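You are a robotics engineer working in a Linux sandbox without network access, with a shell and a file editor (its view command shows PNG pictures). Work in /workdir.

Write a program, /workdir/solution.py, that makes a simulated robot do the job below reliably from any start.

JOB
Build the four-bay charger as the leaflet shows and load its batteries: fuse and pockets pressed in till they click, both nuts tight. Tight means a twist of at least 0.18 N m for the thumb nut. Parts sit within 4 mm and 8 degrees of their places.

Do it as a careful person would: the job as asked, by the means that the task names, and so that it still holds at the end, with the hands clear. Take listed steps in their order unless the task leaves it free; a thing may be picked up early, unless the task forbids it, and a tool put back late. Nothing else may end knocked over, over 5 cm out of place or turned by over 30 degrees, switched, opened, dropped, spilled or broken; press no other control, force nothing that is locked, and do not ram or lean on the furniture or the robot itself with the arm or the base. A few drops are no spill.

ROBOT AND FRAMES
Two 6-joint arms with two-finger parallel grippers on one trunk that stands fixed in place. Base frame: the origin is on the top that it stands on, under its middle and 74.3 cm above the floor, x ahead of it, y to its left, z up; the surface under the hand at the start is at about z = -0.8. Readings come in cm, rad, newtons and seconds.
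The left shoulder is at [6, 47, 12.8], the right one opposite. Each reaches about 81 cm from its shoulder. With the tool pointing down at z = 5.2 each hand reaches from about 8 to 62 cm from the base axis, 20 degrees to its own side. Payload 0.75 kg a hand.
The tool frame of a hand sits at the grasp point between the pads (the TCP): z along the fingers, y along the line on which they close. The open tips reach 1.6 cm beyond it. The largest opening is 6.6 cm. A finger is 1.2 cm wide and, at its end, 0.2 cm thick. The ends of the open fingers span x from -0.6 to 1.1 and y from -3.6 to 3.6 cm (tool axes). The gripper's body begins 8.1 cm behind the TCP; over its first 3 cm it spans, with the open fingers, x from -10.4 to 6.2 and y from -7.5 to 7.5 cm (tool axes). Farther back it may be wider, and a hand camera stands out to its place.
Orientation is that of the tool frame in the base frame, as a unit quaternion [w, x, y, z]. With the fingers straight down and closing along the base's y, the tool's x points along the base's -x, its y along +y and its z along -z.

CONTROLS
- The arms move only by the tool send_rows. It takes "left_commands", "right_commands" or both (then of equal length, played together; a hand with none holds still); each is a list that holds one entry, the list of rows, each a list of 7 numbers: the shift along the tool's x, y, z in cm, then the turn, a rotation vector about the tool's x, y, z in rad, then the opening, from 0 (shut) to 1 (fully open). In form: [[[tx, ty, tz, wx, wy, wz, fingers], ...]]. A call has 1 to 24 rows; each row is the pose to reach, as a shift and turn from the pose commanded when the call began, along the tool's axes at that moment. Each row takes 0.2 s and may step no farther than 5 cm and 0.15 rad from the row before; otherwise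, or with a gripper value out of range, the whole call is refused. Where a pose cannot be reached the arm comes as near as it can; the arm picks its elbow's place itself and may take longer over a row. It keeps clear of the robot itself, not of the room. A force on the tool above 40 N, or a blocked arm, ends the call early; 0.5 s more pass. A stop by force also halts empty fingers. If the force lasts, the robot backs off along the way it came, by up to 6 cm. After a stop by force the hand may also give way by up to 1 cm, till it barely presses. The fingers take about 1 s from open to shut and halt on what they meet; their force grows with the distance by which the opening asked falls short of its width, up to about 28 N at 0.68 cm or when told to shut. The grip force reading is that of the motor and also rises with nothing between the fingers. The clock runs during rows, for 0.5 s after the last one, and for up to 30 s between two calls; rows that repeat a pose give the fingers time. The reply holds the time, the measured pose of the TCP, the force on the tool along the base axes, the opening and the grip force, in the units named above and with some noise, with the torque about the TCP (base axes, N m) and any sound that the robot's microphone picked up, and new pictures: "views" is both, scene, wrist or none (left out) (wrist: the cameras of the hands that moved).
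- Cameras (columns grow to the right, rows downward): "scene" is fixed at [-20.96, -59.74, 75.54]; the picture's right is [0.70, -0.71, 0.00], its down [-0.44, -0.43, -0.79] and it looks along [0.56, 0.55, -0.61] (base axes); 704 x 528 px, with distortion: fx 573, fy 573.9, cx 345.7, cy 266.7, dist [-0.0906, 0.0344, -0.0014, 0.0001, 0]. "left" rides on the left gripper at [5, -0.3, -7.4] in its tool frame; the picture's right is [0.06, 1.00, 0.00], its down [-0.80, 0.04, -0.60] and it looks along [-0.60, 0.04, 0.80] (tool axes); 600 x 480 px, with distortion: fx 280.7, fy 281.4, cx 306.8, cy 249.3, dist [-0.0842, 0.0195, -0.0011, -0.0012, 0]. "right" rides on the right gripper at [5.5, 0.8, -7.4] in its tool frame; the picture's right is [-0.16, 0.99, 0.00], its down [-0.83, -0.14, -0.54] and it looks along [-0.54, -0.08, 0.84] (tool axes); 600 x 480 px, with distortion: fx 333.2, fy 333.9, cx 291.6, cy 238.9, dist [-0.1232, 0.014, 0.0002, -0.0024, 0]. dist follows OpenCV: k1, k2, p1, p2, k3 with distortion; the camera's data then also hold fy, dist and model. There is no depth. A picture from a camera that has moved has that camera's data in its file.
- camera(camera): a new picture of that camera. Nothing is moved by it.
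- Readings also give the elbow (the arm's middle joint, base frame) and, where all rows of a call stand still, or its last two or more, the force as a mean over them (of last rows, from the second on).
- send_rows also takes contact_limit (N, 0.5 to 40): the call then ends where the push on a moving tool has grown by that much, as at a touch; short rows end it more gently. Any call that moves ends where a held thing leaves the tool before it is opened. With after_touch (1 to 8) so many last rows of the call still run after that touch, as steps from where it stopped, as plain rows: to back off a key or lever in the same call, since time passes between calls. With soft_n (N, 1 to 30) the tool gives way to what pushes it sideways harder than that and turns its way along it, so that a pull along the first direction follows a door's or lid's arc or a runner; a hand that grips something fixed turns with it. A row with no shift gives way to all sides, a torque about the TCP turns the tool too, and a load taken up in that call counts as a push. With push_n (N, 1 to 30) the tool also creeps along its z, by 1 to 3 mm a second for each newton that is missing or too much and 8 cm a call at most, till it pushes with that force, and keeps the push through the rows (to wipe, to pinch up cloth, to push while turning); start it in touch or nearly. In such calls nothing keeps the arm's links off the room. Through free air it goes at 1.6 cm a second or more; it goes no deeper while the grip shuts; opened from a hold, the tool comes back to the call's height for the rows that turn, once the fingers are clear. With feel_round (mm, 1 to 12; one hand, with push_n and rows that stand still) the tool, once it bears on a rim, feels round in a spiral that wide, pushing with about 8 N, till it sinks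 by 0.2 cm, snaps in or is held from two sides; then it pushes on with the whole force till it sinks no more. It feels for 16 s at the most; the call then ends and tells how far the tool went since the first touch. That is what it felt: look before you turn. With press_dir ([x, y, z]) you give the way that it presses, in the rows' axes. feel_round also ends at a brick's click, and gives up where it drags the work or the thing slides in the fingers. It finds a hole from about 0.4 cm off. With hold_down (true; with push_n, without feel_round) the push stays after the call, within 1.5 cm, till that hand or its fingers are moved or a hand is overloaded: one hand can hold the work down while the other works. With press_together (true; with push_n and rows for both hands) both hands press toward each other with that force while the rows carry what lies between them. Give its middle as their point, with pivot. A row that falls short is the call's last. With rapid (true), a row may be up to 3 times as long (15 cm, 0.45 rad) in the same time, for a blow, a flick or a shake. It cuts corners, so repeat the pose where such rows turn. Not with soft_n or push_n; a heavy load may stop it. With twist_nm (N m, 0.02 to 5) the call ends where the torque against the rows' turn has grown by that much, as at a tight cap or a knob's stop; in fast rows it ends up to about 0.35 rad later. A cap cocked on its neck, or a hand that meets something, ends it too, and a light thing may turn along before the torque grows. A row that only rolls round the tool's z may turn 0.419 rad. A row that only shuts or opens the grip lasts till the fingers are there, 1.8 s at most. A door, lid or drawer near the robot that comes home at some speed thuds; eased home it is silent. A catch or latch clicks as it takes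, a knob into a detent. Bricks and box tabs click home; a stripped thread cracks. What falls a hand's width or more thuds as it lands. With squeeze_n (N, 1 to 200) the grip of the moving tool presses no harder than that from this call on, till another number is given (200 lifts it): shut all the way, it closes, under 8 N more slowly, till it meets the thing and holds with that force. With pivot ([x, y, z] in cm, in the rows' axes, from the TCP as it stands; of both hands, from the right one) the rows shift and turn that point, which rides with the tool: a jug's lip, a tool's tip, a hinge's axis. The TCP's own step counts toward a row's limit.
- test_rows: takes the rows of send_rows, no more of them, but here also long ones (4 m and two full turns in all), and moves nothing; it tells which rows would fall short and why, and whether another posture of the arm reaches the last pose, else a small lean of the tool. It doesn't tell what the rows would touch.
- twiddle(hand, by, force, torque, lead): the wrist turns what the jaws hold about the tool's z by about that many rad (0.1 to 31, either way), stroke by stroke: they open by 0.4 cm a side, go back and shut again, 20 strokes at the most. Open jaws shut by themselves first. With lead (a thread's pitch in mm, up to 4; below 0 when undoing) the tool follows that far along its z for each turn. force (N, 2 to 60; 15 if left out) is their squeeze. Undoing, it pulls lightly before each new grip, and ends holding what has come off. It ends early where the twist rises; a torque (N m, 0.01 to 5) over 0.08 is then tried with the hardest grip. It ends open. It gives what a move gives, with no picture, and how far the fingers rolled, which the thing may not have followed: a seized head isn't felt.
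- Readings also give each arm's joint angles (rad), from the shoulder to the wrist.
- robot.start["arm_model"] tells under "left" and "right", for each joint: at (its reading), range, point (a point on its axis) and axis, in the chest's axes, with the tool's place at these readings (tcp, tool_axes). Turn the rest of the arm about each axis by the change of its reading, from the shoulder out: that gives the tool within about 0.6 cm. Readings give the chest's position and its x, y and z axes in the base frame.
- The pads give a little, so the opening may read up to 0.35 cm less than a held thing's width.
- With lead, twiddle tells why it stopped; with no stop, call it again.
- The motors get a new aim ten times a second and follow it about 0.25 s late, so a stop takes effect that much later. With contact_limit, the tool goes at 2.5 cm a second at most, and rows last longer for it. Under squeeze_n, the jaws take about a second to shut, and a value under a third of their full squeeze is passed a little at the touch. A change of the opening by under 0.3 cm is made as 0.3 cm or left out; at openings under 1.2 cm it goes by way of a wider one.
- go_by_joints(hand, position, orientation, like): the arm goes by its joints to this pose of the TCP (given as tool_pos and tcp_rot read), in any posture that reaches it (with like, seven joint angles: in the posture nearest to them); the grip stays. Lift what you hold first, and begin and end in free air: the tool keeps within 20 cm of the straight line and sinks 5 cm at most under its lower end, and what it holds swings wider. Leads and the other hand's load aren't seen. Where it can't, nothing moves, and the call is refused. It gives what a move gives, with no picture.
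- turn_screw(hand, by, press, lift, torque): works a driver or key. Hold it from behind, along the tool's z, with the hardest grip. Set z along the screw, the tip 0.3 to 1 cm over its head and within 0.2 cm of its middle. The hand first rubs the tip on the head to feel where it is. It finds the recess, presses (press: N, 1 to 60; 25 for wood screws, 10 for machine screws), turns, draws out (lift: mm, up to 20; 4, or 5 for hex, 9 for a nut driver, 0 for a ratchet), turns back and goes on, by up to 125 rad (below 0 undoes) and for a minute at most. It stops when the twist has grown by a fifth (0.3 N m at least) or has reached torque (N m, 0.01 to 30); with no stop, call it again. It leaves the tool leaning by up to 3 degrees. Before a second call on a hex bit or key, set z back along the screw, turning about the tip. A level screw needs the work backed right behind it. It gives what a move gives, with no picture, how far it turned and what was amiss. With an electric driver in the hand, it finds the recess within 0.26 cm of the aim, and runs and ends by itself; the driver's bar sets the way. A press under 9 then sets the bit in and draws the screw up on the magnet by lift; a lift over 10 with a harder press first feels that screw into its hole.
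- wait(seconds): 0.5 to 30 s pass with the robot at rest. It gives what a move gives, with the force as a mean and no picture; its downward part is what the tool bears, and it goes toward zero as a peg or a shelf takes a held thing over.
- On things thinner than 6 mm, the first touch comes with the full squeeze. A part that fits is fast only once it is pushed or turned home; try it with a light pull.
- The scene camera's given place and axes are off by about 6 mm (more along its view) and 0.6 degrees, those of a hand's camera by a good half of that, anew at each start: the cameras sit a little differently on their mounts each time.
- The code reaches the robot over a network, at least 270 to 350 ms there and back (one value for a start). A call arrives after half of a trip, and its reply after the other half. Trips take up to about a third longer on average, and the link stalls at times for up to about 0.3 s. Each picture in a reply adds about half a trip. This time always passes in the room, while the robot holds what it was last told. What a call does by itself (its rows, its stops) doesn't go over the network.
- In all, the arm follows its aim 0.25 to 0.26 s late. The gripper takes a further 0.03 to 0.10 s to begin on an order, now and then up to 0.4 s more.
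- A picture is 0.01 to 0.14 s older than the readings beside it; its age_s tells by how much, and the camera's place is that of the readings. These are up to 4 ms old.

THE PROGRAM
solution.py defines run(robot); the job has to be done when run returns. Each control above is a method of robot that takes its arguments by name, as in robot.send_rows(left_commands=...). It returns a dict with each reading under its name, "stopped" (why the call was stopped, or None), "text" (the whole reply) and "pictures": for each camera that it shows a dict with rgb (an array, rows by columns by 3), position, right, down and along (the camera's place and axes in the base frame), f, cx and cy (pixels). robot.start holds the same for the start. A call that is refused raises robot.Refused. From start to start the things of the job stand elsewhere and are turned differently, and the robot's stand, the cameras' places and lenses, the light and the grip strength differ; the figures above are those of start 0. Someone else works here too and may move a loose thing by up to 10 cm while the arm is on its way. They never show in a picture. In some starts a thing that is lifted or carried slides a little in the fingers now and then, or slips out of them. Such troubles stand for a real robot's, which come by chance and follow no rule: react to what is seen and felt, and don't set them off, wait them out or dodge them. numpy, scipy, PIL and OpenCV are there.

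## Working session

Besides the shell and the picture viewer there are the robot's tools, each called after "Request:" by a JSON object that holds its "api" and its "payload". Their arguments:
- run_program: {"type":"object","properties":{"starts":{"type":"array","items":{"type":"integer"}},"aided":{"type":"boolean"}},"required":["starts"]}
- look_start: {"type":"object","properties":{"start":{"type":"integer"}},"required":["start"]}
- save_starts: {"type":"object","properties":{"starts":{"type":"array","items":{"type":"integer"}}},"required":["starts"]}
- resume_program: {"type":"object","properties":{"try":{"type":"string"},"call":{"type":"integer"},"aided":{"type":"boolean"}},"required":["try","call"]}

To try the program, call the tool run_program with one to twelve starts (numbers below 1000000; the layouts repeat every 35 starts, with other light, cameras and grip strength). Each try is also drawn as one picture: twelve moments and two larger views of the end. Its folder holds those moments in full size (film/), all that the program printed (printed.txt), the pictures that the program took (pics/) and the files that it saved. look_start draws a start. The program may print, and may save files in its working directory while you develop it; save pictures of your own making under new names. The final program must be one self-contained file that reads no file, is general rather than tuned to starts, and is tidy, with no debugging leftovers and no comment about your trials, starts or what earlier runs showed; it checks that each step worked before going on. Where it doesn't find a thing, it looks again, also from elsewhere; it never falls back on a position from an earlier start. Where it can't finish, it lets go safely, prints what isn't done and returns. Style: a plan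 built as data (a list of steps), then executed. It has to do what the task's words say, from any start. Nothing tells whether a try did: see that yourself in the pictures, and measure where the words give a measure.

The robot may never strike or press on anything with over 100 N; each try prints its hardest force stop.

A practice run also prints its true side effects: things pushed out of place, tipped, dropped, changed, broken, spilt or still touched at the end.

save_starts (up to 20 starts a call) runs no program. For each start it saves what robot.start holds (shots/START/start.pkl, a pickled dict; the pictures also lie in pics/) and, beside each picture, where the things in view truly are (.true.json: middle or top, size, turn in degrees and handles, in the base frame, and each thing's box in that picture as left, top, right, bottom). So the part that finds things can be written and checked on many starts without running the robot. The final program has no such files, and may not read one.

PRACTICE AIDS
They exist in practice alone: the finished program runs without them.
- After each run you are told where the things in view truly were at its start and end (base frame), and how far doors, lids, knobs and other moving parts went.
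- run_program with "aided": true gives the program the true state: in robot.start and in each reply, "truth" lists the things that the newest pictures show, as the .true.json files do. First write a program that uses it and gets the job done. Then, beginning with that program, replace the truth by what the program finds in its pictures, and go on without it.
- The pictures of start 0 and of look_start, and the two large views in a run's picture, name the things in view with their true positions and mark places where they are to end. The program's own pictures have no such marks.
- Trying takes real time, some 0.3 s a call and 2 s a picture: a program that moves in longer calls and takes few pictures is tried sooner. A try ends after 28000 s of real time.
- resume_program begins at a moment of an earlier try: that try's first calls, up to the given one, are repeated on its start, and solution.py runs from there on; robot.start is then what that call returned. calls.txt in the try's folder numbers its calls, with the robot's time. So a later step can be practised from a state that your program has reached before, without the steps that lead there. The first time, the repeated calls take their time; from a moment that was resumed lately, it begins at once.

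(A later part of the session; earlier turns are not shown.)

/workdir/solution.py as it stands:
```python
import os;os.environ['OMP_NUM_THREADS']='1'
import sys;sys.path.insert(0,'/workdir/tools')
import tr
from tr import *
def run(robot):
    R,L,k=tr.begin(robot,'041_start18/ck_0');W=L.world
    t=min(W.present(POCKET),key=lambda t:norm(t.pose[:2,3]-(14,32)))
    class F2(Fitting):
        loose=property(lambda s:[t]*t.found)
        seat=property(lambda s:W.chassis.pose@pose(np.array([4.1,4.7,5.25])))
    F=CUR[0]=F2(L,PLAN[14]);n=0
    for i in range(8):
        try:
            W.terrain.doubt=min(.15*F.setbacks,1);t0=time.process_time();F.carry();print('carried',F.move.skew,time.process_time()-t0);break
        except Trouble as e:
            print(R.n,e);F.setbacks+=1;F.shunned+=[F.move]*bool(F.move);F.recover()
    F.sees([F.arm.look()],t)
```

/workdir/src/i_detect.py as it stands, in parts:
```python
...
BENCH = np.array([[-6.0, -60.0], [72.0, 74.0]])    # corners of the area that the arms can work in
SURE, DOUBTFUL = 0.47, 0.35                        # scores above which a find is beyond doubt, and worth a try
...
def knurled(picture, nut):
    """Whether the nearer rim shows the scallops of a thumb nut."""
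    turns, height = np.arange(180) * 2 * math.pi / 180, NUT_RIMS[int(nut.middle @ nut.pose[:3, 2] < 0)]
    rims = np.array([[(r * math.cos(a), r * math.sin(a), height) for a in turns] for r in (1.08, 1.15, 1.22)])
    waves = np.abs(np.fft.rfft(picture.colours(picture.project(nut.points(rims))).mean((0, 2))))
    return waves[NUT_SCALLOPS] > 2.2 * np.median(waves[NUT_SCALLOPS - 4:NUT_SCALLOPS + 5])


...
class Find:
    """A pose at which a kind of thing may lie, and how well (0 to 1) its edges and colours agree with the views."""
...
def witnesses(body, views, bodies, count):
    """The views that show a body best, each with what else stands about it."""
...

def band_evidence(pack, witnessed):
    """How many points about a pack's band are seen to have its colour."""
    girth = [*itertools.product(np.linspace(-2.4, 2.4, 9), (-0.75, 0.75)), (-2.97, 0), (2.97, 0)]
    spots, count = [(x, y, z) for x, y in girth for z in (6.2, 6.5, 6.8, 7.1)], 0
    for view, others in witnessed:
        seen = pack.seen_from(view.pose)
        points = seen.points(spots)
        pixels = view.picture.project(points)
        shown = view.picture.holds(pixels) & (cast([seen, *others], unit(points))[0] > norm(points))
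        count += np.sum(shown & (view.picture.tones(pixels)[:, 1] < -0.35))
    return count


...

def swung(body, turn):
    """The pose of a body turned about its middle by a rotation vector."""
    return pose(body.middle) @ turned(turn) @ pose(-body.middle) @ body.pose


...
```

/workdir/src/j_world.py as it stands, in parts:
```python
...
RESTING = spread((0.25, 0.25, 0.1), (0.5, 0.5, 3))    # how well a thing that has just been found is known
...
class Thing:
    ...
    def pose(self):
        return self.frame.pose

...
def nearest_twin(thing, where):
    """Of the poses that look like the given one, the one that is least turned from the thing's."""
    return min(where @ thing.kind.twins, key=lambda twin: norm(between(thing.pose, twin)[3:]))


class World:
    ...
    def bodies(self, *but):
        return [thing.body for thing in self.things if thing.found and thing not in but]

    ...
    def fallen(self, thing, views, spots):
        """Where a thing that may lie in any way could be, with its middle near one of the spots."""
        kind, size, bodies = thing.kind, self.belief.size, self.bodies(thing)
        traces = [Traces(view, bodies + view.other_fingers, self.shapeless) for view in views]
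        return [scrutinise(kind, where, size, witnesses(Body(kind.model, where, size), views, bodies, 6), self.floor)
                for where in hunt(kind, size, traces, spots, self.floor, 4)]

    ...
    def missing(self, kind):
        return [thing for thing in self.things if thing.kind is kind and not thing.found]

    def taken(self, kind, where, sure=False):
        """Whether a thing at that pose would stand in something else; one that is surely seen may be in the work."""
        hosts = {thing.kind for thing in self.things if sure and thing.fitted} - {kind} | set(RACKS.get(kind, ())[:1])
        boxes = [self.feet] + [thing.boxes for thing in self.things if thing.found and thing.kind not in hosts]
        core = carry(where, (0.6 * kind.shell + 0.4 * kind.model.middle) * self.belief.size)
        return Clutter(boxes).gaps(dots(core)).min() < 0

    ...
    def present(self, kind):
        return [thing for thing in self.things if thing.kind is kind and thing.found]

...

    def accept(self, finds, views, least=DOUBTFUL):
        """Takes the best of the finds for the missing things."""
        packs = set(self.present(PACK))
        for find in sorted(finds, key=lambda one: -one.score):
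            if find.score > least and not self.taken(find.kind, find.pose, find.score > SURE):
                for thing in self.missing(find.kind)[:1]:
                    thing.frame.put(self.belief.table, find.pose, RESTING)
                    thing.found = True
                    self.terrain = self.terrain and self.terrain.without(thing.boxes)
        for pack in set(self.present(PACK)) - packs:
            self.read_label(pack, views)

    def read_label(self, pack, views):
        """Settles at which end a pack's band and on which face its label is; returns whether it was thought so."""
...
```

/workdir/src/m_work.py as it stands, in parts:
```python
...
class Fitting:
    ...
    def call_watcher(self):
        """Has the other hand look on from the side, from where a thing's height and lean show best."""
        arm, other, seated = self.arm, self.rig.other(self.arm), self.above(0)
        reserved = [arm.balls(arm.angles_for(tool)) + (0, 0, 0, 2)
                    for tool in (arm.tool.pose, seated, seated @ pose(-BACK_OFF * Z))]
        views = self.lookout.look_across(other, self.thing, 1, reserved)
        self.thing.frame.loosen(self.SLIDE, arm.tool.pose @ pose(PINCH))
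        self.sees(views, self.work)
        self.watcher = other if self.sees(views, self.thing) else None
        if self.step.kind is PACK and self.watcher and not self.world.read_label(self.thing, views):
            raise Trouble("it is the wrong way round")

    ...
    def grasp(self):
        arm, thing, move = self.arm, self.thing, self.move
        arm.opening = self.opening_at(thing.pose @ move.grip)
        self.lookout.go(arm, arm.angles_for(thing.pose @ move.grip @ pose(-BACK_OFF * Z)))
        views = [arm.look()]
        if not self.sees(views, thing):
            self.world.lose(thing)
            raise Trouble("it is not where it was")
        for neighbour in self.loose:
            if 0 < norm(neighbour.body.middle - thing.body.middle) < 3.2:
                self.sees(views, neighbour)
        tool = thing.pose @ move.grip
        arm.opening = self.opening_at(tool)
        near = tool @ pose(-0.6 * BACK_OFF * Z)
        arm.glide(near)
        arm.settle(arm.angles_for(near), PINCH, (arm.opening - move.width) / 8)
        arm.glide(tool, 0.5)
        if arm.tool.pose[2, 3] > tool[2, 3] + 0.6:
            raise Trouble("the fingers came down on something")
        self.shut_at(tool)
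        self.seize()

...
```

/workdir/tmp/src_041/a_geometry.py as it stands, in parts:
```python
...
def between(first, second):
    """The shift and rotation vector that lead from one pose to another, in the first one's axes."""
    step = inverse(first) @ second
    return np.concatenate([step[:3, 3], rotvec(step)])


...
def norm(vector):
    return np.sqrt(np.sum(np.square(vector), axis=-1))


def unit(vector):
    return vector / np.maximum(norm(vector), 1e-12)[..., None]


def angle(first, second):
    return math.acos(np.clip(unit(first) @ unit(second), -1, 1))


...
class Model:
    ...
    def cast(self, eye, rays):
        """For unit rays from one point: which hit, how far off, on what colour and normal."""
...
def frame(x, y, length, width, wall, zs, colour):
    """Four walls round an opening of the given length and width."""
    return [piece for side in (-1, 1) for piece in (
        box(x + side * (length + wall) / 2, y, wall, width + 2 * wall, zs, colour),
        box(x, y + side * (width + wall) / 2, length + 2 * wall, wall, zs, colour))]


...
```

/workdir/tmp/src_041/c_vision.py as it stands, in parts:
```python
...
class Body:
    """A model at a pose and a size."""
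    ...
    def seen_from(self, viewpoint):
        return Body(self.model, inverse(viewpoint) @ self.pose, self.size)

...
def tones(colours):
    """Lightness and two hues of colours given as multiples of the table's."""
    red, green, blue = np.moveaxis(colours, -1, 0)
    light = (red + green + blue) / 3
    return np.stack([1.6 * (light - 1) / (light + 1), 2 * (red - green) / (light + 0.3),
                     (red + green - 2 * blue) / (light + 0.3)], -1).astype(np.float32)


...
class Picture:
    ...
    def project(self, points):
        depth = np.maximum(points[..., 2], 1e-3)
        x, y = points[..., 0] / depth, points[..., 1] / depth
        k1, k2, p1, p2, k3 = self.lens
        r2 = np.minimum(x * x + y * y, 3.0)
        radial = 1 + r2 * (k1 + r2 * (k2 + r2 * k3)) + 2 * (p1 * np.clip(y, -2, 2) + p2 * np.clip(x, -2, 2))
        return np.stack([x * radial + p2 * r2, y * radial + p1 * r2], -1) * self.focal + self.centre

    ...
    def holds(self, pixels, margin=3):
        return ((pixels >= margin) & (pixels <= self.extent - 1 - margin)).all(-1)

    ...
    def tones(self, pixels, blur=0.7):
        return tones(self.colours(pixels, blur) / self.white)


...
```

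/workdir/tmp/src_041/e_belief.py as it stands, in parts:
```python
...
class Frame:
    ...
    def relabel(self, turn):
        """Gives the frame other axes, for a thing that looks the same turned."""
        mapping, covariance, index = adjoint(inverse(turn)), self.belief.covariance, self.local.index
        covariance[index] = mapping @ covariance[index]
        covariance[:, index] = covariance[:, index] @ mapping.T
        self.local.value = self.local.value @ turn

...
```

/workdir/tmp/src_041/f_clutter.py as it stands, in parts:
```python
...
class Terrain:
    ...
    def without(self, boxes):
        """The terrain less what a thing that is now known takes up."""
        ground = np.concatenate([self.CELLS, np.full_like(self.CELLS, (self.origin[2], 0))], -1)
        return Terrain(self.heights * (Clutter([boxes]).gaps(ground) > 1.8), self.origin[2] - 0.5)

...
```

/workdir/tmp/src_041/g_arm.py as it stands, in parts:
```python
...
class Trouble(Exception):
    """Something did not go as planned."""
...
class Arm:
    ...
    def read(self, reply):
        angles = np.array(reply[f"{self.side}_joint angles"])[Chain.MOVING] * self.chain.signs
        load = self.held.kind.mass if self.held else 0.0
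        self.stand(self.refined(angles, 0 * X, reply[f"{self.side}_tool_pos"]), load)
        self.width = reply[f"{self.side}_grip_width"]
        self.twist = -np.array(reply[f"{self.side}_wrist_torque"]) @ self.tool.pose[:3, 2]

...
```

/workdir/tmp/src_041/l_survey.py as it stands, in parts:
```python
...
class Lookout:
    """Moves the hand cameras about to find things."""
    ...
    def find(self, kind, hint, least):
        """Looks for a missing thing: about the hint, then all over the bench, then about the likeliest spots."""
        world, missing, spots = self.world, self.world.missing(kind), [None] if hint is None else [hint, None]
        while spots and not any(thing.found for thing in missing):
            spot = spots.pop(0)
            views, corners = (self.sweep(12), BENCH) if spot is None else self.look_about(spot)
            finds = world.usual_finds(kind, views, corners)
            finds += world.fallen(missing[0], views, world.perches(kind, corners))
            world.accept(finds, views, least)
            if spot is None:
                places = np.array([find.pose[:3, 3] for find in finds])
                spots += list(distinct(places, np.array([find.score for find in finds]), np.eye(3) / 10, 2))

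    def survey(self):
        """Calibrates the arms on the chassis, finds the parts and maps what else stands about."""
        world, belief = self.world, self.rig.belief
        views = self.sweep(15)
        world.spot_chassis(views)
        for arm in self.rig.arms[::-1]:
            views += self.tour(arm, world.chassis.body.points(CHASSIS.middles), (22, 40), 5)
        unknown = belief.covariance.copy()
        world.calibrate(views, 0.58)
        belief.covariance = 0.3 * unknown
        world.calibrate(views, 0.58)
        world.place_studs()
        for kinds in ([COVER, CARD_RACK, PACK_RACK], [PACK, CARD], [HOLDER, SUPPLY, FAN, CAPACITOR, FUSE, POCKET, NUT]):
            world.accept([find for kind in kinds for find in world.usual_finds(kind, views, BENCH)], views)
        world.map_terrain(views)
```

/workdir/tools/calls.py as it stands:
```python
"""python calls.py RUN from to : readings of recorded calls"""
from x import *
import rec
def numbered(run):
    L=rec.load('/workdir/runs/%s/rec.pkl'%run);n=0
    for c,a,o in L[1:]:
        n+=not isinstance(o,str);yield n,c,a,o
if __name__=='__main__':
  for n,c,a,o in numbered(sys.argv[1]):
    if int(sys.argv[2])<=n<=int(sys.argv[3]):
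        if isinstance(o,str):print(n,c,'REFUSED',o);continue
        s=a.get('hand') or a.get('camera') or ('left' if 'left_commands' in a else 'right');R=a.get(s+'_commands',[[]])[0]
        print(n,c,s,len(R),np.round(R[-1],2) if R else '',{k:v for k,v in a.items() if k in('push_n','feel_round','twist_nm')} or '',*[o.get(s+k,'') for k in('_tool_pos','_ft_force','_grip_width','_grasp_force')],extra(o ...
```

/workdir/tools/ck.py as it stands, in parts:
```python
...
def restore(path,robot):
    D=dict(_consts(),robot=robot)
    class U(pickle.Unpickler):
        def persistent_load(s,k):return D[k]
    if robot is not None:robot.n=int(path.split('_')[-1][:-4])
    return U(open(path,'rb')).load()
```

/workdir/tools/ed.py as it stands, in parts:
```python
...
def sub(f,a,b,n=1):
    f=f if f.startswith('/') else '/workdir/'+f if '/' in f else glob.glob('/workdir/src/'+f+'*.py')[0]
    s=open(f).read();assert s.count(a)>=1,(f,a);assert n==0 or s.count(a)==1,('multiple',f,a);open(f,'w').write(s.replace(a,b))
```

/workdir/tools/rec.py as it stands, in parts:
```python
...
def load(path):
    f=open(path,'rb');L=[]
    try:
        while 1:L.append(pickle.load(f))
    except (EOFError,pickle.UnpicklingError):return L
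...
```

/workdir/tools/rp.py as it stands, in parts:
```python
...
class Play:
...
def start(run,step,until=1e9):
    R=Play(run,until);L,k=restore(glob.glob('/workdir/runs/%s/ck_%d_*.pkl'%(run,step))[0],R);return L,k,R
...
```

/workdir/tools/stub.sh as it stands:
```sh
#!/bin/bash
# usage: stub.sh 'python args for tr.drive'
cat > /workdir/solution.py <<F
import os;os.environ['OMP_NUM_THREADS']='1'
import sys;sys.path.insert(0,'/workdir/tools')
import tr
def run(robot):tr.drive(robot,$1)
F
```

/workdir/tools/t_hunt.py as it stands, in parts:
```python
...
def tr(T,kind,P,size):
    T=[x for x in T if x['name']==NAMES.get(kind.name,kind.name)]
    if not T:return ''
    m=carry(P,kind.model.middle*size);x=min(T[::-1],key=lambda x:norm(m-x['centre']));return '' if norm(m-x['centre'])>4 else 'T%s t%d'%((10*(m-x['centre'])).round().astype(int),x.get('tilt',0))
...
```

```bash
cd /workdir/tools; cat > e1.py <<'F'
from ed import *
import re
f='/workdir/src/i_detect.py';s=open(f).read()
a=s.index('def band_evidence');b=s.index('def swung')
s=s[:a]+'''def spot_tones(body, witnessed, spots, normal):
    """For each view: the tones at spots on a body, which spots show, how squarely the face shows, and how far off."""
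    for view, others in witnessed:
        seen = body.seen_from(view.pose)
        points = seen.points(spots)
        pixels, middle = view.picture.project(points), points.mean(0)
        shown = view.picture.holds(pixels) & (cast([seen, *others], unit(points))[0] > norm(points) - 0.6)
        yield view.picture.tones(pixels), shown, -unit(middle) @ seen.pose[:3, :3] @ normal, norm(middle)


def circles(radii, height, count=24):
    turns = np.arange(count) * 2 * math.pi / count
    return [(radius * math.cos(turn), radius * math.sin(turn), height) for radius in radii for turn in turns]


def band_evidence(pack, witnessed):
    """How many points about a pack's band are seen to have its colour."""
    girth = [*itertools.product(np.linspace(-2.4, 2.4, 9), (-0.73, 0.73)), (-2.95, 0), (2.95, 0)]
    spots = [(x, y, z) for x, y in girth for z in (6.2, 6.5, 6.8, 7.1)]
    return sum(np.sum(found[shown, 1] < -0.35) for found, shown, _, _ in spot_tones(pack, witnessed, spots, Y))


def label_evidence(pack, witnessed):
    """Above 0 if a pack is lighter where its label should be than beside it."""
    spots = [(x, -0.73, z) for z in np.linspace(2.5, 5.9, 10) for x in (-2.45, -1.4, 1.4, 2.45)]
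    return sum(facing ** 2 * shown.reshape(-1, 4).all(1) @ (found[:, 0].reshape(-1, 4) @ (-1, 1, 1, -1) - 0.08)
               for found, shown, facing, _ in spot_tones(pack, witnessed, spots, -Y) if facing > 0)


def lid_evidence(capacitor, witnessed):
    """Above 0 if a capacitor is pale and not blue where its top should be."""
    seen = spot_tones(capacitor, witnessed, circles((0.25, 0.5), 3.5), Z)
    return sum(np.median(found[:, 2]) + 0.25 for found, shown, facing, _ in seen if facing > 0.28 and shown.all())


def boss_evidence(nut, witnessed):
    """Above 0 if a nut's face shows a dark line where the edge of its boss should be."""
    seen = spot_tones(nut, witnessed, circles((0.58, 0.74, 0.9), NUT_RIMS[0]), -Z)
    return sum(np.maximum(np.diff(found[:, 0].reshape(3, -1), 2, 0), 0).mean() * far - 0.33
               for found, shown, facing, far in seen if facing > 0.6 and shown.all())


# What tells a thing's ends or faces apart, and the half turn (axis, height of its middle) that swaps them.
MARKS = {PACK: [(band_evidence, X, 3.715), (label_evidence, Z, 0)], CAPACITOR: [(lid_evidence, X, 1.75)],
         NUT: [(boss_evidence, X, np.mean(NUT_RIMS))]}


'''+s[b:]
open(f,'w').write(s)
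sub('i_d','''    turns, height = np.arange(180) * 2 * math.pi / 180, NUT_RIMS[int(nut.middle @ nut.pose[:3, 2] < 0)]
    rims = np.array([[(r * math.cos(a), r * math.sin(a), height) for a in turns] for r in (1.08, 1.15, 1.22)])
''','''    rims = np.reshape(circles((1.08, 1.15, 1.22), NUT_RIMS[int(nut.middle @ nut.pose[:3, 2] < 0)], 180), (3, -1, 3))
''')
f='/workdir/src/j_world.py';s=open(f).read()
a=s.index('    def accept(')
s=s[:a]+'''    def accept(self, finds, least=DOUBTFUL):
        """Takes the best of the finds for the missing things.  A fan, which looks the same on each of its edges,
        is taken to have turned no more than it must have."""
        for find in sorted(finds, key=lambda one: -one.score):
            if find.score > least and not self.taken(find.kind, find.pose, find.score > SURE):
                body = Body(find.kind.model, find.pose, self.belief.size)
                alike = [swung(body, k * QUARTER * find.pose[:3, 0]) for k in range(4 if find.kind is FAN else 1)]
                for thing in self.missing(find.kind)[:1]:
                    where = min(alike, key=lambda one: norm(between(thing.pose, nearest_twin(thing, one))[3:]))
                    thing.frame.put(self.belief.table, where, RESTING)
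                    thing.found = True
                    self.terrain = self.terrain and self.terrain.without(thing.boxes)

    def read_marks(self, thing, views):
        """Settles which way round a thing is; returns whether that is as it was thought."""
        witnessed, size, same = witnesses(thing.body, views, self.bodies(thing), 16), self.belief.size, True
        for evidence, axis, height in MARKS.get(thing.kind, ()):
            swap = pose(height * size * Z, rot(math.pi * axis)) @ pose(-height * size * Z)
            if evidence(Body(thing.kind.model, thing.pose @ swap, size), witnessed) > evidence(thing.body, witnessed):
                thing.frame.relabel(swap)
                same = False
        return same
'''
open(f,'w').write(s)
sub('l_','''            world.accept(finds, views, least)
''','''            world.accept(finds, least)
            for thing in set(missing) - set(world.missing(kind)):
                world.read_marks(thing, views)
''')
sub('l_','''views, BENCH)], views)
''','''views, BENCH)])
        for pack in world.present(PACK):
            world.read_marks(pack, views)
''')
sub('m_','self.world.read_label(','self.world.read_marks(')
sub('m_','''            raise Trouble("it is not where it was")
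''','''            raise Trouble("it is not where it was")
        if self.setbacks and thing.kind.round and not self.entered and not self.world.read_marks(thing, views):
            raise Trouble("it is upside down")
''')
F
python e1.py; cat > q.py <<'F'
from t_hunt import *
D=pickle.load(open('/workdir/tmp/marks.pkl','rb'))
for p in sorted(glob.glob('/workdir/runs/0[34]*/ck_hunt_*.pkl')):
    W,t,V,spots,T=restore(p,None);s=W.belief.size;K=t.kind
    if D[p] is not None:F=[Find(K,D[p],.6)]
    elif K in(PACK,FAN) and '039' not in p:F=W.fallen(t,V,spots)
    else:continue
    W.accept(F);r=W.read_marks(t,V);print(p[14:24],K.name[:4],t.found,r,round(angle(t.pose[:3,2],Z)/DEG),tr(T,K,t.pose,s),end='; ',flush=True)
F
OMP_NUM_THREADS=1 python q.py
```

```text
036_start5 powe True True 0 T[-6 -4 -1] t0; 036_start5 powe True True 1 T[-5 -3  0] t0; 036_start6 nut True False 178 T[ -6   2 -29] t178; 036_start6 pack True False 24 T[-8  1 -5] t25; 036_start6 powe True True 91 T[-5  0  0] t90; 036_start6 capa True True 91 T[-6  0 -4] t90; 036_start6 fan True True 90 T[-3  0 -5] t90; 036_start6 nut True True 1 T[-5  0 -3] t0; 036_start6 nut True False 179 T[-5  1 -2] t180; 036_start6 nut True False 177 T[ -6   2 -29] t178; 036_start6 nut True False 177 T[ -7   2 -30] t178; 036_start6 nut True False 178 T[ -5   1 -30] t178; 036_start7 capa True True 89 T[ 7  0 -2] t90; 036_start7 fan True True 92 T[ 7 -1 -3] t90; 036_start8 nut True False 179 T[1 0 2] t180; 036_start8 powe True True 0 T[-2 -2  1] t0; 036_start8 capa True True 89 T[ 0  1 -1] t90; 036_start8 fan True True 90 T[ 0  0 -3] t90; 036_start8 nut True False 177 T[2 0 3] t180; 036_start8 nut True True 2 T[1 0 1] t0; 036_start8 nut True False 179 T[0 0 2] t180; 037_start1 pack True True 90 T[-2 -1  0] t90; 037_start1 nut True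 True 1 T[-2 -2 -2] t0; 037_start1 nut True True 1 T[-4 -2 -1] t0; 037_start1 pack True True 91 T[-5 -3 -1] t90; 037_start9 nut True True 8 T[-1  1  3] t0; 037_start9 nut True True 1 T[0 0 2] t0; 037_start9 nut True True 1 T[-1 -1  3] t0; 039_start1 nut True True 1 T[ 0 -1 -2] t0; 039_start1 nut True True 1 T[-1  8 -2] t0; 039_start1 nut True True 1 T[-1  8 -2] t0; 039_start1 nut True True 1 T[-1  9 -3] t0; 041_start1 nut True True 2 T[ 4  0 -3] t0; 041_start3 pack True False 3 T[-3 -1 -6] t0; 
```

```bash
cd /workdir/tools; cat > t_surv.py <<'F'
from rp import *
for run in sys.argv[1:]:
    L0,_,_=start(run,0);R=Play(run);L=Lookout(World(Rig(R)));L.survey()
    print(run,[(a.kind.name,round(norm(between(a.pose,b.pose)[3:])/DEG)) for a,b in zip(L.world.things,L0.world.things) if norm(between(a.pose,b.pose))>.01 or a.found!=b.found])
F
OMP_NUM_THREADS=1 python t_surv.py 041_start37 041_start16 & OMP_NUM_THREADS=1 python t_surv.py 041_start0 041_start38; wait; ./stub.sh "None,99,0.25"; rm -rf ../tmp/src_044; cp -r ../src ../tmp/src_044; df -h /workdir | tail -1
```

```text
041_start37 []
041_start16 []
041_start0 []
041_start38 []
/dev/vda        252G   16G   67G  19% /
```

Request:
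{"api": "run_program", "payload": {"starts": [40,41,42,43,44,45,49,53], "aided": true}}

```text
start 40: the program ran to its end; ended at 3580 s after 1654 calls; force stops 0; side effects: none; picture: runs/044_start40/film.png
truly, at the start (base frame, cm): charger chassis middle [29.7, -0.2, 3.1], turned -86.0 degrees; power supply middle [12.8, 5.3, 1.2], turned 87.0 degrees; circuit card middle [48.5, 11.1, 2.1], turned 69.0 degrees; circuit card middle [47.2, 7.9, 2.1], turned 69.0 degrees; circuit card middle [45.9, 4.6, 2.1], turned 69.0 degrees; circuit card middle [44.6, 1.3, 2.1], turned 69.0 degrees; cooling fan middle [16.2, -22.2, 1.5], turned 8.0 degrees; capacitor middle [57.6, -22.5, 1.2], turned -20.0 degrees; charger cover middle [47.6, 38.6, 3.3], turned -149.0 degrees; training pack middle [29.2, -35.3, 3.7], turned 114.0 degrees; training pack middle [33.3, -33.5, 3.7], turned 114.0 degrees; training pack middle [37.3, -31.6, 3.7], turned 114.0 degrees; training pack middle [41.4, -29.8, 3.7], turned 114.0 degrees; fuse middle [22.6, -31.1, 0.0], turned -98.0 degrees; thumb nut middle [13.2, -2.0, 0.3], turned 148.0 degrees; thumb nut middle [46.2, -22.6, 0.3], turned -83.0 degrees
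truly, at the end (base frame, cm): charger chassis middle [29.2, -0.3, 3.1], turned -88.0 degrees; charger cover middle [29.2, -0.3, 4.1], turned -88.0 degrees; training pack middle [33.6, 4.0, 9.4], turned -88.0 degrees; training pack middle [24.5, 3.5, 9.4], turned -87.0 degrees; training pack middle [33.9, -4.1, 9.4], turned -88.0 degrees; training pack middle [24.9, -4.4, 9.4], turned -88.0 degrees; fuse middle [18.2, -38.8, 0.0], turned 153.0 degrees; thumb nut middle [28.9, 8.2, 6.2], turned -174.0 degrees; thumb nut middle [29.6, -8.9, 6.2], turned -10.0 degrees; battery pocket middle [24.8, -4.4, 6.4], turned -88.0 degrees; battery pocket middle [34.0, -4.0, 6.4], turned 93.0 degrees; battery pocket middle [24.5, 3.5, 6.4], turned 92.0 degrees; battery pocket middle [33.6, 3.9, 6.4], turned -88.0 degrees; knurled collar middle [38.7, -39.8, 0.2], turned 32.0 degrees; cross hub middle [22.9, -44.4, 0.4], turned -93.0 degrees; copper sleeve middle [29.5, -58.7, 2.3], turned -31.0 degrees
328 The fuse: it slipped in the fingers.
437 The fuse: it is not to be found.
544 The fuse: no grip brings it to its seat.
GAVE UP at step 7 the fuse could not be fitted
752 The nut: it is not where it was.
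1521 The pack: it slipped in the fingers.
1538 The pack: no grip brings it to its seat.
DONE
cpu 436

start 41: the program ran to its end; ended at 2592 s after 1294 calls; force stops 0; side effects: none; picture: runs/044_start41/film.png
truly, at the start (base frame, cm): charger chassis middle [20.0, 23.6, 2.8], turned -154.0 degrees; power supply middle [37.6, 48.4, 0.9], turned 79.0 degrees; circuit card middle [47.2, 24.2, 1.8], turned 57.0 degrees; circuit card middle [45.3, 21.2, 1.8], turned 57.0 degrees; circuit card middle [43.4, 18.2, 1.8], turned 57.0 degrees; circuit card middle [41.5, 15.2, 1.8], turned 57.0 degrees; cooling fan middle [29.0, 38.9, 1.2], turned -95.0 degrees; capacitor middle [37.6, 33.1, 0.9], turned 167.0 degrees; charger cover middle [52.0, 51.5, 3.0], turned -112.0 degrees; training pack middle [18.2, -6.6, 3.4], turned 56.0 degrees; training pack middle [21.9, -9.2, 3.4], turned 56.0 degrees; training pack middle [25.7, -11.8, 3.4], turned 56.0 degrees; training pack middle [29.5, -14.3, 3.4], turned 56.0 degrees; fuse middle [48.5, 0.3, -0.4], turned -128.0 degrees; thumb nut middle [26.3, 11.6, 0.0], turned -12.0 degrees; thumb nut middle [32.8, 13.1, 0.0], turned 28.0 degrees
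truly, at the end (base frame, cm): charger chassis middle [19.8, 23.6, 2.8], turned -153.0 degrees; circuit card middle [29.6, 11.7, -0.4], turned 94.0 degrees; charger cover middle [19.8, 23.5, 3.8], turned 27.0 degrees; training pack middle [25.5, 21.3, 9.2], turned -152.0 degrees; training pack middle [21.3, 29.5, 9.2], turned -152.0 degrees; training pack middle [18.4, 17.6, 9.2], turned -153.0 degrees; training pack middle [14.1, 25.9, 9.2], turned -152.0 degrees; thumb nut middle [12.1, 19.7, 6.0], turned -45.0 degrees; thumb nut middle [27.6, 27.5, 6.0], turned -42.0 degrees; battery pocket middle [21.3, 29.5, 6.1], turned 27.0 degrees; battery pocket middle [18.4, 17.6, 6.1], turned -153.0 degrees; battery pocket middle [14.1, 25.8, 6.1], turned 27.0 degrees; battery pocket middle [25.6, 21.3, 6.1], turned 27.0 degrees; leaflet middle [53.8, -49.8, 12.2], turned -100.0 degrees; insulator middle [39.9, -36.6, 0.2], turned -142.0 degrees; clamp disc middle [24.3, -31.0, -0.1], turned -131.0 degrees
142 The card: it slipped in the fingers.
243 The card: no grip brings it to its seat.
268 The card: the fingers did not get hold of it.
284 The card: no grip brings it to its seat.
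GAVE UP at step 3 the card could not be fitted
398 The fan: it slipped in the fingers.
1110 The pack: it is the wrong way round.
1150 The pack: it slipped in the fingers.
DONE
cpu 322

start 42: the program ran to its end; ended at 2757 s after 1366 calls; force stops 0; side effects: none; picture: runs/044_start42/film.png
truly, at the start (base frame, cm): charger chassis middle [26.8, 13.8, 2.9], turned -84.0 degrees; power supply middle [30.3, -6.0, 1.0], turned -137.0 degrees; circuit card middle [40.1, 26.4, 1.8], turned 81.0 degrees; circuit card middle [39.6, 23.0, 1.8], turned 81.0 degrees; circuit card middle [39.1, 19.7, 1.8], turned 81.0 degrees; circuit card middle [39.6, 17.4, 1.8], turned -95.0 degrees; cooling fan middle [48.0, -11.7, 1.3], turned 168.0 degrees; capacitor middle [38.5, 5.9, 1.0], turned 24.0 degrees; charger cover middle [34.9, 55.8, 3.0], turned -76.0 degrees; training pack middle [27.1, -24.1, 3.4], turned 90.0 degrees; training pack middle [31.4, -24.1, 3.4], turned 90.0 degrees; training pack middle [35.7, -24.1, 3.4], turned 90.0 degrees; training pack middle [40.1, -24.1, 3.4], turned 90.0 degrees; fuse middle [40.3, 1.9, -0.2], turned -92.0 degrees; thumb nut middle [41.8, -11.0, 0.1], turned -115.0 degrees; thumb nut middle [23.3, 0.5, 0.1], turned -137.0 degrees
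truly, at the end (base frame, cm): charger chassis middle [26.5, 14.0, 2.9], turned -85.0 degrees; charger cover middle [26.6, 13.9, 3.8], turned 95.0 degrees; training pack middle [30.6, 18.1, 8.9], turned -85.0 degrees; training pack middle [31.3, 10.5, 8.9], turned -85.0 degrees; training pack middle [21.9, 17.3, 8.9], turned -85.0 degrees; training pack middle [22.6, 9.6, 8.9], turned -85.0 degrees; thumb nut middle [27.3, 5.7, 5.9], turned 1.0 degrees; thumb nut middle [25.7, 22.2, 5.9], turned 152.0 degrees; battery pocket middle [22.5, 9.7, 6.0], turned 95.0 degrees; battery pocket middle [31.4, 10.5, 6.0], turned -85.0 degrees; battery pocket middle [21.8, 17.4, 6.0], turned -85.0 degrees; battery pocket middle [30.6, 18.2, 6.0], turned -85.0 degrees; copper sleeve middle [24.3, -51.6, 2.1], turned -116.0 degrees; clamp disc middle [33.9, -45.6, 0.1], turned -101.0 degrees; insulator middle [42.6, -41.0, 0.3], turned -89.0 degrees; knurled collar middle [36.9, -33.5, 0.1], turned 67.0 degrees
307 The fan: it came down on the rim.
365 The fuse: it slipped in the fingers.
999 The pocket: it slipped in the fingers.
1018 The pocket: it is not where it was.
1084 The pack: it slipped in the fingers.
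1118 The pack: the work is not where it was.
DONE
cpu 264

start 43: the program ran to its end; ended at 979 s after 473 calls; force stops 0; side effects: none; picture: runs/044_start43/film.png
truly, at the start (base frame, cm): charger chassis middle [19.4, -6.0, 2.5], turned 59.0 degrees; power supply middle [18.6, 30.0, 0.6], turned -85.0 degrees; circuit card middle [50.3, 6.5, 1.5], turned 74.0 degrees; circuit card middle [49.4, 3.2, 1.5], turned 74.0 degrees; circuit card middle [48.4, -0.1, 1.5], turned 74.0 degrees; circuit card middle [47.4, -3.5, 1.5], turned 74.0 degrees; capacitor middle [39.0, -20.9, 0.7], turned 15.0 degrees; charger cover middle [46.1, 25.3, 2.7], turned -93.0 degrees; training pack middle [34.0, -36.5, 3.1], turned 92.0 degrees; training pack middle [38.4, -36.4, 3.1], turned 92.0 degrees; training pack middle [42.8, -36.2, 3.1], turned 92.0 degrees; training pack middle [47.2, -36.0, 3.1], turned 92.0 degrees; fuse middle [26.1, -45.4, -0.6], turned 71.0 degrees; thumb nut middle [19.1, -28.2, -0.2], turned 31.0 degrees; thumb nut middle [48.7, -19.7, -0.2], turned 132.0 degrees; battery pocket middle [28.9, 29.3, 0.1], turned -25.0 degrees
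truly, at the end (base frame, cm): charger chassis middle [19.4, -6.0, 2.5], turned 59.0 degrees; power supply middle [15.0, -6.5, 1.4], turned 59.0 degrees; circuit card middle [20.9, -10.0, 1.7], turned 59.0 degrees; circuit card middle [22.5, -7.4, 1.7], turned 59.0 degrees; circuit card middle [24.1, -4.8, 1.7], turned 59.0 degrees; circuit card middle [19.4, -12.6, 1.7], turned -121.0 degrees; cooling fan middle [18.3, -0.8, 1.7], turned 59.0 degrees; capacitor middle [19.6, 1.6, 1.4], turned 160.0 degrees; charger cover middle [46.1, 25.3, 2.7], turned -93.0 degrees; training pack middle [34.0, -36.5, 3.1], turned 92.0 degrees; training pack middle [38.4, -36.4, 3.1], turned 92.0 degrees; training pack middle [42.8, -36.2, 3.1], turned 92.0 degrees; training pack middle [47.2, -36.0, 3.1], turned 92.0 degrees; fuse middle [41.6, -28.6, 1.2], turned 87.0 degrees; thumb nut middle [19.1, -28.2, -0.2], turned 31.0 degrees; thumb nut middle [48.7, -19.7, -0.2], turned 132.0 degrees
342 The fuse: the fingers did not get hold of it.
420 One view is left out: the left arm does not get there.
432 The fuse: the right arm does not get there.
444 The fuse: the fuse could not be fitted.
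445 The fuse: the right arm does not get there.
GAVE UP at step 7 the fuse could not be fitted
462 The cover: the right arm does not get there.
GAVE UP at step 8 the cover could not be fitted
cpu 98

start 44: the program ran to its end; ended at 1182 s after 595 calls; force stops 0; side effects: gang fuse is still touched; picture: runs/044_start44/film.png
truly, at the start (base frame, cm): charger chassis middle [20.4, -3.9, 3.0], turned -35.0 degrees; power supply middle [26.5, -19.4, 1.1], turned -3.0 degrees; circuit card middle [40.9, -1.6, 1.9], turned -103.0 degrees; circuit card middle [40.0, -5.0, 1.9], turned 75.0 degrees; circuit card middle [39.9, -7.3, 1.9], turned -106.0 degrees; circuit card middle [38.3, -11.6, 1.9], turned 75.0 degrees; cooling fan middle [35.7, -41.8, 1.3], turned 39.0 degrees; capacitor middle [42.6, -25.8, 1.1], turned -166.0 degrees; charger cover middle [42.4, 26.1, 3.1], turned -95.0 degrees; training pack middle [26.4, -34.4, 3.5], turned 96.0 degrees; training pack middle [30.7, -34.0, 3.5], turned 96.0 degrees; training pack middle [35.1, -33.5, 3.5], turned 96.0 degrees; fuse middle [40.8, -40.4, -0.1], turned -76.0 degrees; thumb nut middle [2.8, -32.9, 0.2], turned -162.0 degrees; thumb nut middle [1.3, -20.6, 0.2], turned -91.0 degrees; battery pocket middle [39.2, 4.5, 0.6], turned 0.0 degrees
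truly, at the end (base frame, cm): charger chassis middle [20.2, -5.4, 3.0], turned -36.0 degrees; power supply middle [20.2, -1.0, 1.8], turned 144.0 degrees; circuit card middle [21.1, -10.2, 2.1], turned 144.0 degrees; circuit card middle [18.6, -8.4, 2.1], turned -36.0 degrees; circuit card middle [13.6, -4.8, 2.1], turned -36.0 degrees; circuit card middle [16.1, -6.5, 2.1], turned -36.0 degrees; cooling fan middle [25.4, -4.8, 2.1], turned 144.0 degrees; capacitor middle [30.3, 0.9, 0.4], turned -40.0 degrees; charger cover middle [42.4, 26.1, 3.1], turned -95.0 degrees; training pack middle [22.0, -34.8, 3.5], turned 96.0 degrees; training pack middle [26.4, -34.4, 3.5], turned 96.0 degrees; training pack middle [35.1, -33.5, 3.5], turned 96.0 degrees; fuse middle [32.9, -44.4, 29.5], turned -84.0 degrees; thumb nut middle [2.8, -32.9, 0.2], turned -162.0 degrees; thumb nut middle [1.3, -20.6, 0.2], turned -91.0 degrees; battery pocket middle [39.2, 4.5, 0.6], turned 0.0 degrees
268 The capacitor: it slipped in the fingers.
289 The capacitor: it is not where it was.
568 The fuse: the work is not where it was.
588 The fuse: no grip brings it to its seat.
GAVE UP at step 7 the fuse could not be fitted
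593 While tidying up: there is no place to put the fuse down.
cpu 151

start 45: the program ran to its end; ended at 2642 s after 1249 calls; force stops 0; side effects: none; picture: runs/044_start45/film.png
truly, at the start (base frame, cm): charger chassis middle [27.4, 0.5, 3.9], turned -94.0 degrees; power supply middle [42.2, -29.2, 1.8], turned 76.0 degrees; circuit card middle [43.6, 11.5, 2.7], turned 78.0 degrees; circuit card middle [42.6, 9.2, 2.7], turned 77.0 degrees; circuit card middle [41.8, 5.5, 2.7], turned 77.0 degrees; circuit card middle [40.9, 1.9, 2.7], turned 77.0 degrees; cooling fan middle [33.8, 18.5, 2.1], turned 91.0 degrees; capacitor middle [14.9, -2.4, 1.8], turned -179.0 degrees; charger cover middle [43.7, 32.6, 4.0], turned -84.0 degrees; training pack middle [11.7, -30.8, 4.5], turned 103.0 degrees; training pack middle [16.4, -29.7, 4.5], turned 103.0 degrees; training pack middle [21.1, -28.6, 4.5], turned 103.0 degrees; training pack middle [25.8, -27.6, 4.5], turned 103.0 degrees; fuse middle [28.9, -17.0, 0.5], turned 65.0 degrees; thumb nut middle [39.9, -2.9, 0.8], turned 79.0 degrees; thumb nut middle [40.3, -12.6, 0.8], turned -26.0 degrees
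truly, at the end (base frame, cm): charger chassis middle [27.2, 0.5, 3.9], turned -94.0 degrees; charger cover middle [27.2, 0.4, 4.9], turned -94.0 degrees; training pack middle [32.5, 4.4, 10.6], turned -94.0 degrees; training pack middle [22.0, -3.5, 10.6], turned -94.0 degrees; training pack middle [22.6, 5.1, 10.6], turned -94.0 degrees; training pack middle [31.7, -4.3, 10.6], turned -93.0 degrees; thumb nut middle [26.7, -8.8, 7.2], turned -109.0 degrees; thumb nut middle [27.8, 9.7, 7.2], turned -151.0 degrees; battery pocket middle [22.0, -3.6, 7.3], turned 86.0 degrees; battery pocket middle [31.8, -4.2, 7.3], turned 86.0 degrees; battery pocket middle [22.5, 5.0, 7.3], turned -94.0 degrees; battery pocket middle [32.4, 4.4, 7.3], turned 86.0 degrees; knurled collar middle [27.0, -52.7, 0.7], turned 141.0 degrees; cross hub middle [20.4, -43.5, 0.9], turned -56.0 degrees; insulator middle [41.6, -57.9, 0.9], turned -122.0 degrees; battery holder middle [18.7, -29.2, 1.1], turned 13.0 degrees
247 The power supply: it slipped in the fingers.
483 The cover: it slipped in the fingers.
854 The pocket: it is not where it was.
1196 The pack: it slipped in the fingers.
DONE
cpu 268

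start 49: the program ran to its end; ended at 4105 s after 1909 calls; force stops 0; side effects: none; picture: runs/044_start49/film.png
truly, at the start (base frame, cm): charger chassis middle [18.2, -0.1, 3.6], turned -177.0 degrees; power supply middle [26.5, -20.3, 1.5], turned -80.0 degrees; circuit card middle [40.8, 2.6, 2.4], turned 116.0 degrees; circuit card middle [42.5, -0.8, 2.4], turned 116.0 degrees; circuit card middle [43.1, -3.3, 2.4], turned 117.0 degrees; circuit card middle [44.4, -6.7, 2.4], turned 120.0 degrees; cooling fan middle [17.7, -23.1, 1.8], turned -98.0 degrees; capacitor middle [13.4, -18.7, 1.5], turned 173.0 degrees; charger cover middle [43.3, 24.3, 3.7], turned -86.0 degrees; training pack middle [44.4, -31.9, 4.2], turned 121.0 degrees; training pack middle [48.5, -29.3, 4.2], turned 123.0 degrees; training pack middle [52.6, -26.7, 4.2], turned 123.0 degrees; training pack middle [56.7, -24.1, 4.2], turned 125.0 degrees; fuse middle [27.6, -31.3, 0.2], turned -43.0 degrees; thumb nut middle [50.4, -0.2, 0.5], turned 33.0 degrees; thumb nut middle [40.6, -40.4, 0.5], turned -152.0 degrees
truly, at the end (base frame, cm): charger chassis middle [18.1, -0.5, 3.6], turned -176.0 degrees; circuit card middle [17.5, 3.1, 2.6], turned 3.0 degrees; circuit card middle [20.9, 3.4, 2.6], turned -176.0 degrees; charger cover middle [18.2, -0.5, 4.6], turned 3.0 degrees; training pack middle [22.8, -5.2, 10.3], turned -177.0 degrees; training pack middle [22.2, 4.7, 10.3], turned -177.0 degrees; training pack middle [14.2, -5.9, 10.3], turned -177.0 degrees; training pack middle [12.7, 4.0, 8.2], turned -177.0 degrees; thumb nut middle [8.9, -1.1, 6.9], turned 148.0 degrees; thumb nut middle [27.4, 0.1, 6.9], turned -42.0 degrees;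 battery pocket middle [14.1, -5.7, 7.1], turned -177.0 degrees; battery pocket middle [33.7, 48.2, 0.9], turned -129.0 degrees; battery pocket middle [22.8, -5.2, 7.1], turned 3.0 degrees; battery pocket middle [22.2, 4.6, 7.1], turned 3.0 degrees; cross hub middle [29.0, -50.7, 0.5], turned -46.0 degrees; knurled collar middle [36.1, -51.3, 0.3], turned 60.0 degrees
329 The fan: it slipped in the fingers.
837 The pocket: it is not to be seen in the fingers.
851 The pocket: no grip brings it to its seat.
859 One view is left out: the right arm was held up on its way (stopped in row 21 (left hand): the held thing left the tool; the commanded pose is now the measured one).
866 The pocket is felt in the fingers, but not seen.
866 The pocket: no grip brings it to its seat.
1049 The pocket: it slipped in the fingers.
1128 The pocket: no grip brings it to its seat.
GAVE UP at step 14 the pocket could not be fitted
1256 The pack: it slipped in the fingers.
GAVE UP at step 18 the pack could not be fitted
DONE
cpu 621

start 53: the program ran to its end; ended at 2578 s after 1350 calls; force stops 0; side effects: none; picture: runs/044_start53/film.png
truly, at the start (base frame, cm): charger chassis middle [24.8, 3.9, 3.6], turned -179.0 degrees; power supply middle [25.9, 22.8, 1.5], turned -101.0 degrees; circuit card middle [42.7, -1.1, 2.4], turned 111.0 degrees; circuit card middle [44.4, -3.1, 2.4], turned 112.0 degrees; circuit card middle [45.8, -6.5, 2.4], turned 110.0 degrees; circuit card middle [47.2, -10.0, 2.4], turned 112.0 degrees; cooling fan middle [30.0, -16.7, 1.8], turned 171.0 degrees; capacitor middle [30.2, -11.8, 1.6], turned 32.0 degrees; charger cover middle [45.5, 36.5, 3.7], turned -167.0 degrees; training pack middle [31.6, -30.5, 4.2],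 turned 64.0 degrees; training pack middle [35.9, -32.5, 4.2], turned 64.0 degrees; training pack middle [40.2, -34.5, 4.2], turned 64.0 degrees; training pack middle [44.5, -36.6, 4.2], turned 64.0 degrees; thumb nut middle [35.8, -7.2, 0.6], turned 160.0 degrees; thumb nut middle [22.9, -6.6, 0.6], turned -81.0 degrees; battery pocket middle [0.5, 23.9, 1.0], turned 75.0 degrees
truly, at the end (base frame, cm): charger chassis middle [24.5, 4.0, 3.6], turned -174.0 degrees; charger cover middle [24.4, 4.0, 4.5], turned 6.0 degrees; training pack middle [29.2, -0.3, 10.2], turned -174.0 degrees; training pack middle [28.2, 9.4, 10.2], turned -175.0 degrees; training pack middle [20.8, -1.2, 10.2], turned -174.0 degrees; training pack middle [19.8, 8.5, 10.2], turned -175.0 degrees; thumb nut middle [15.5, 3.1, 6.9], turned 33.0 degrees; thumb nut middle [33.5, 4.8, 6.9], turned -53.0 degrees; battery pocket middle [28.2, 9.3, 7.0], turned 6.0 degrees; battery pocket middle [20.7, -1.2, 7.0], turned -174.0 degrees; battery pocket middle [19.8, 8.4, 7.0], turned -174.0 degrees; battery pocket middle [29.1, -0.4, 7.0], turned -174.0 degrees; knurled collar middle [35.5, -48.4, 0.4], turned 129.0 degrees; cross hub middle [27.0, -41.2, 0.7], turned -121.0 degrees; loading coil middle [46.7, -44.9, 2.2], turned 125.0 degrees; clamp disc middle [31.5, -55.2, 0.4], turned -47.0 degrees
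144 The card: it slipped in the fingers.
226 The card: it is not where it was.
325 The power supply: it slipped in the fingers.
1091 The pocket: no grip brings it to its seat.
DONE
cpu 276
```

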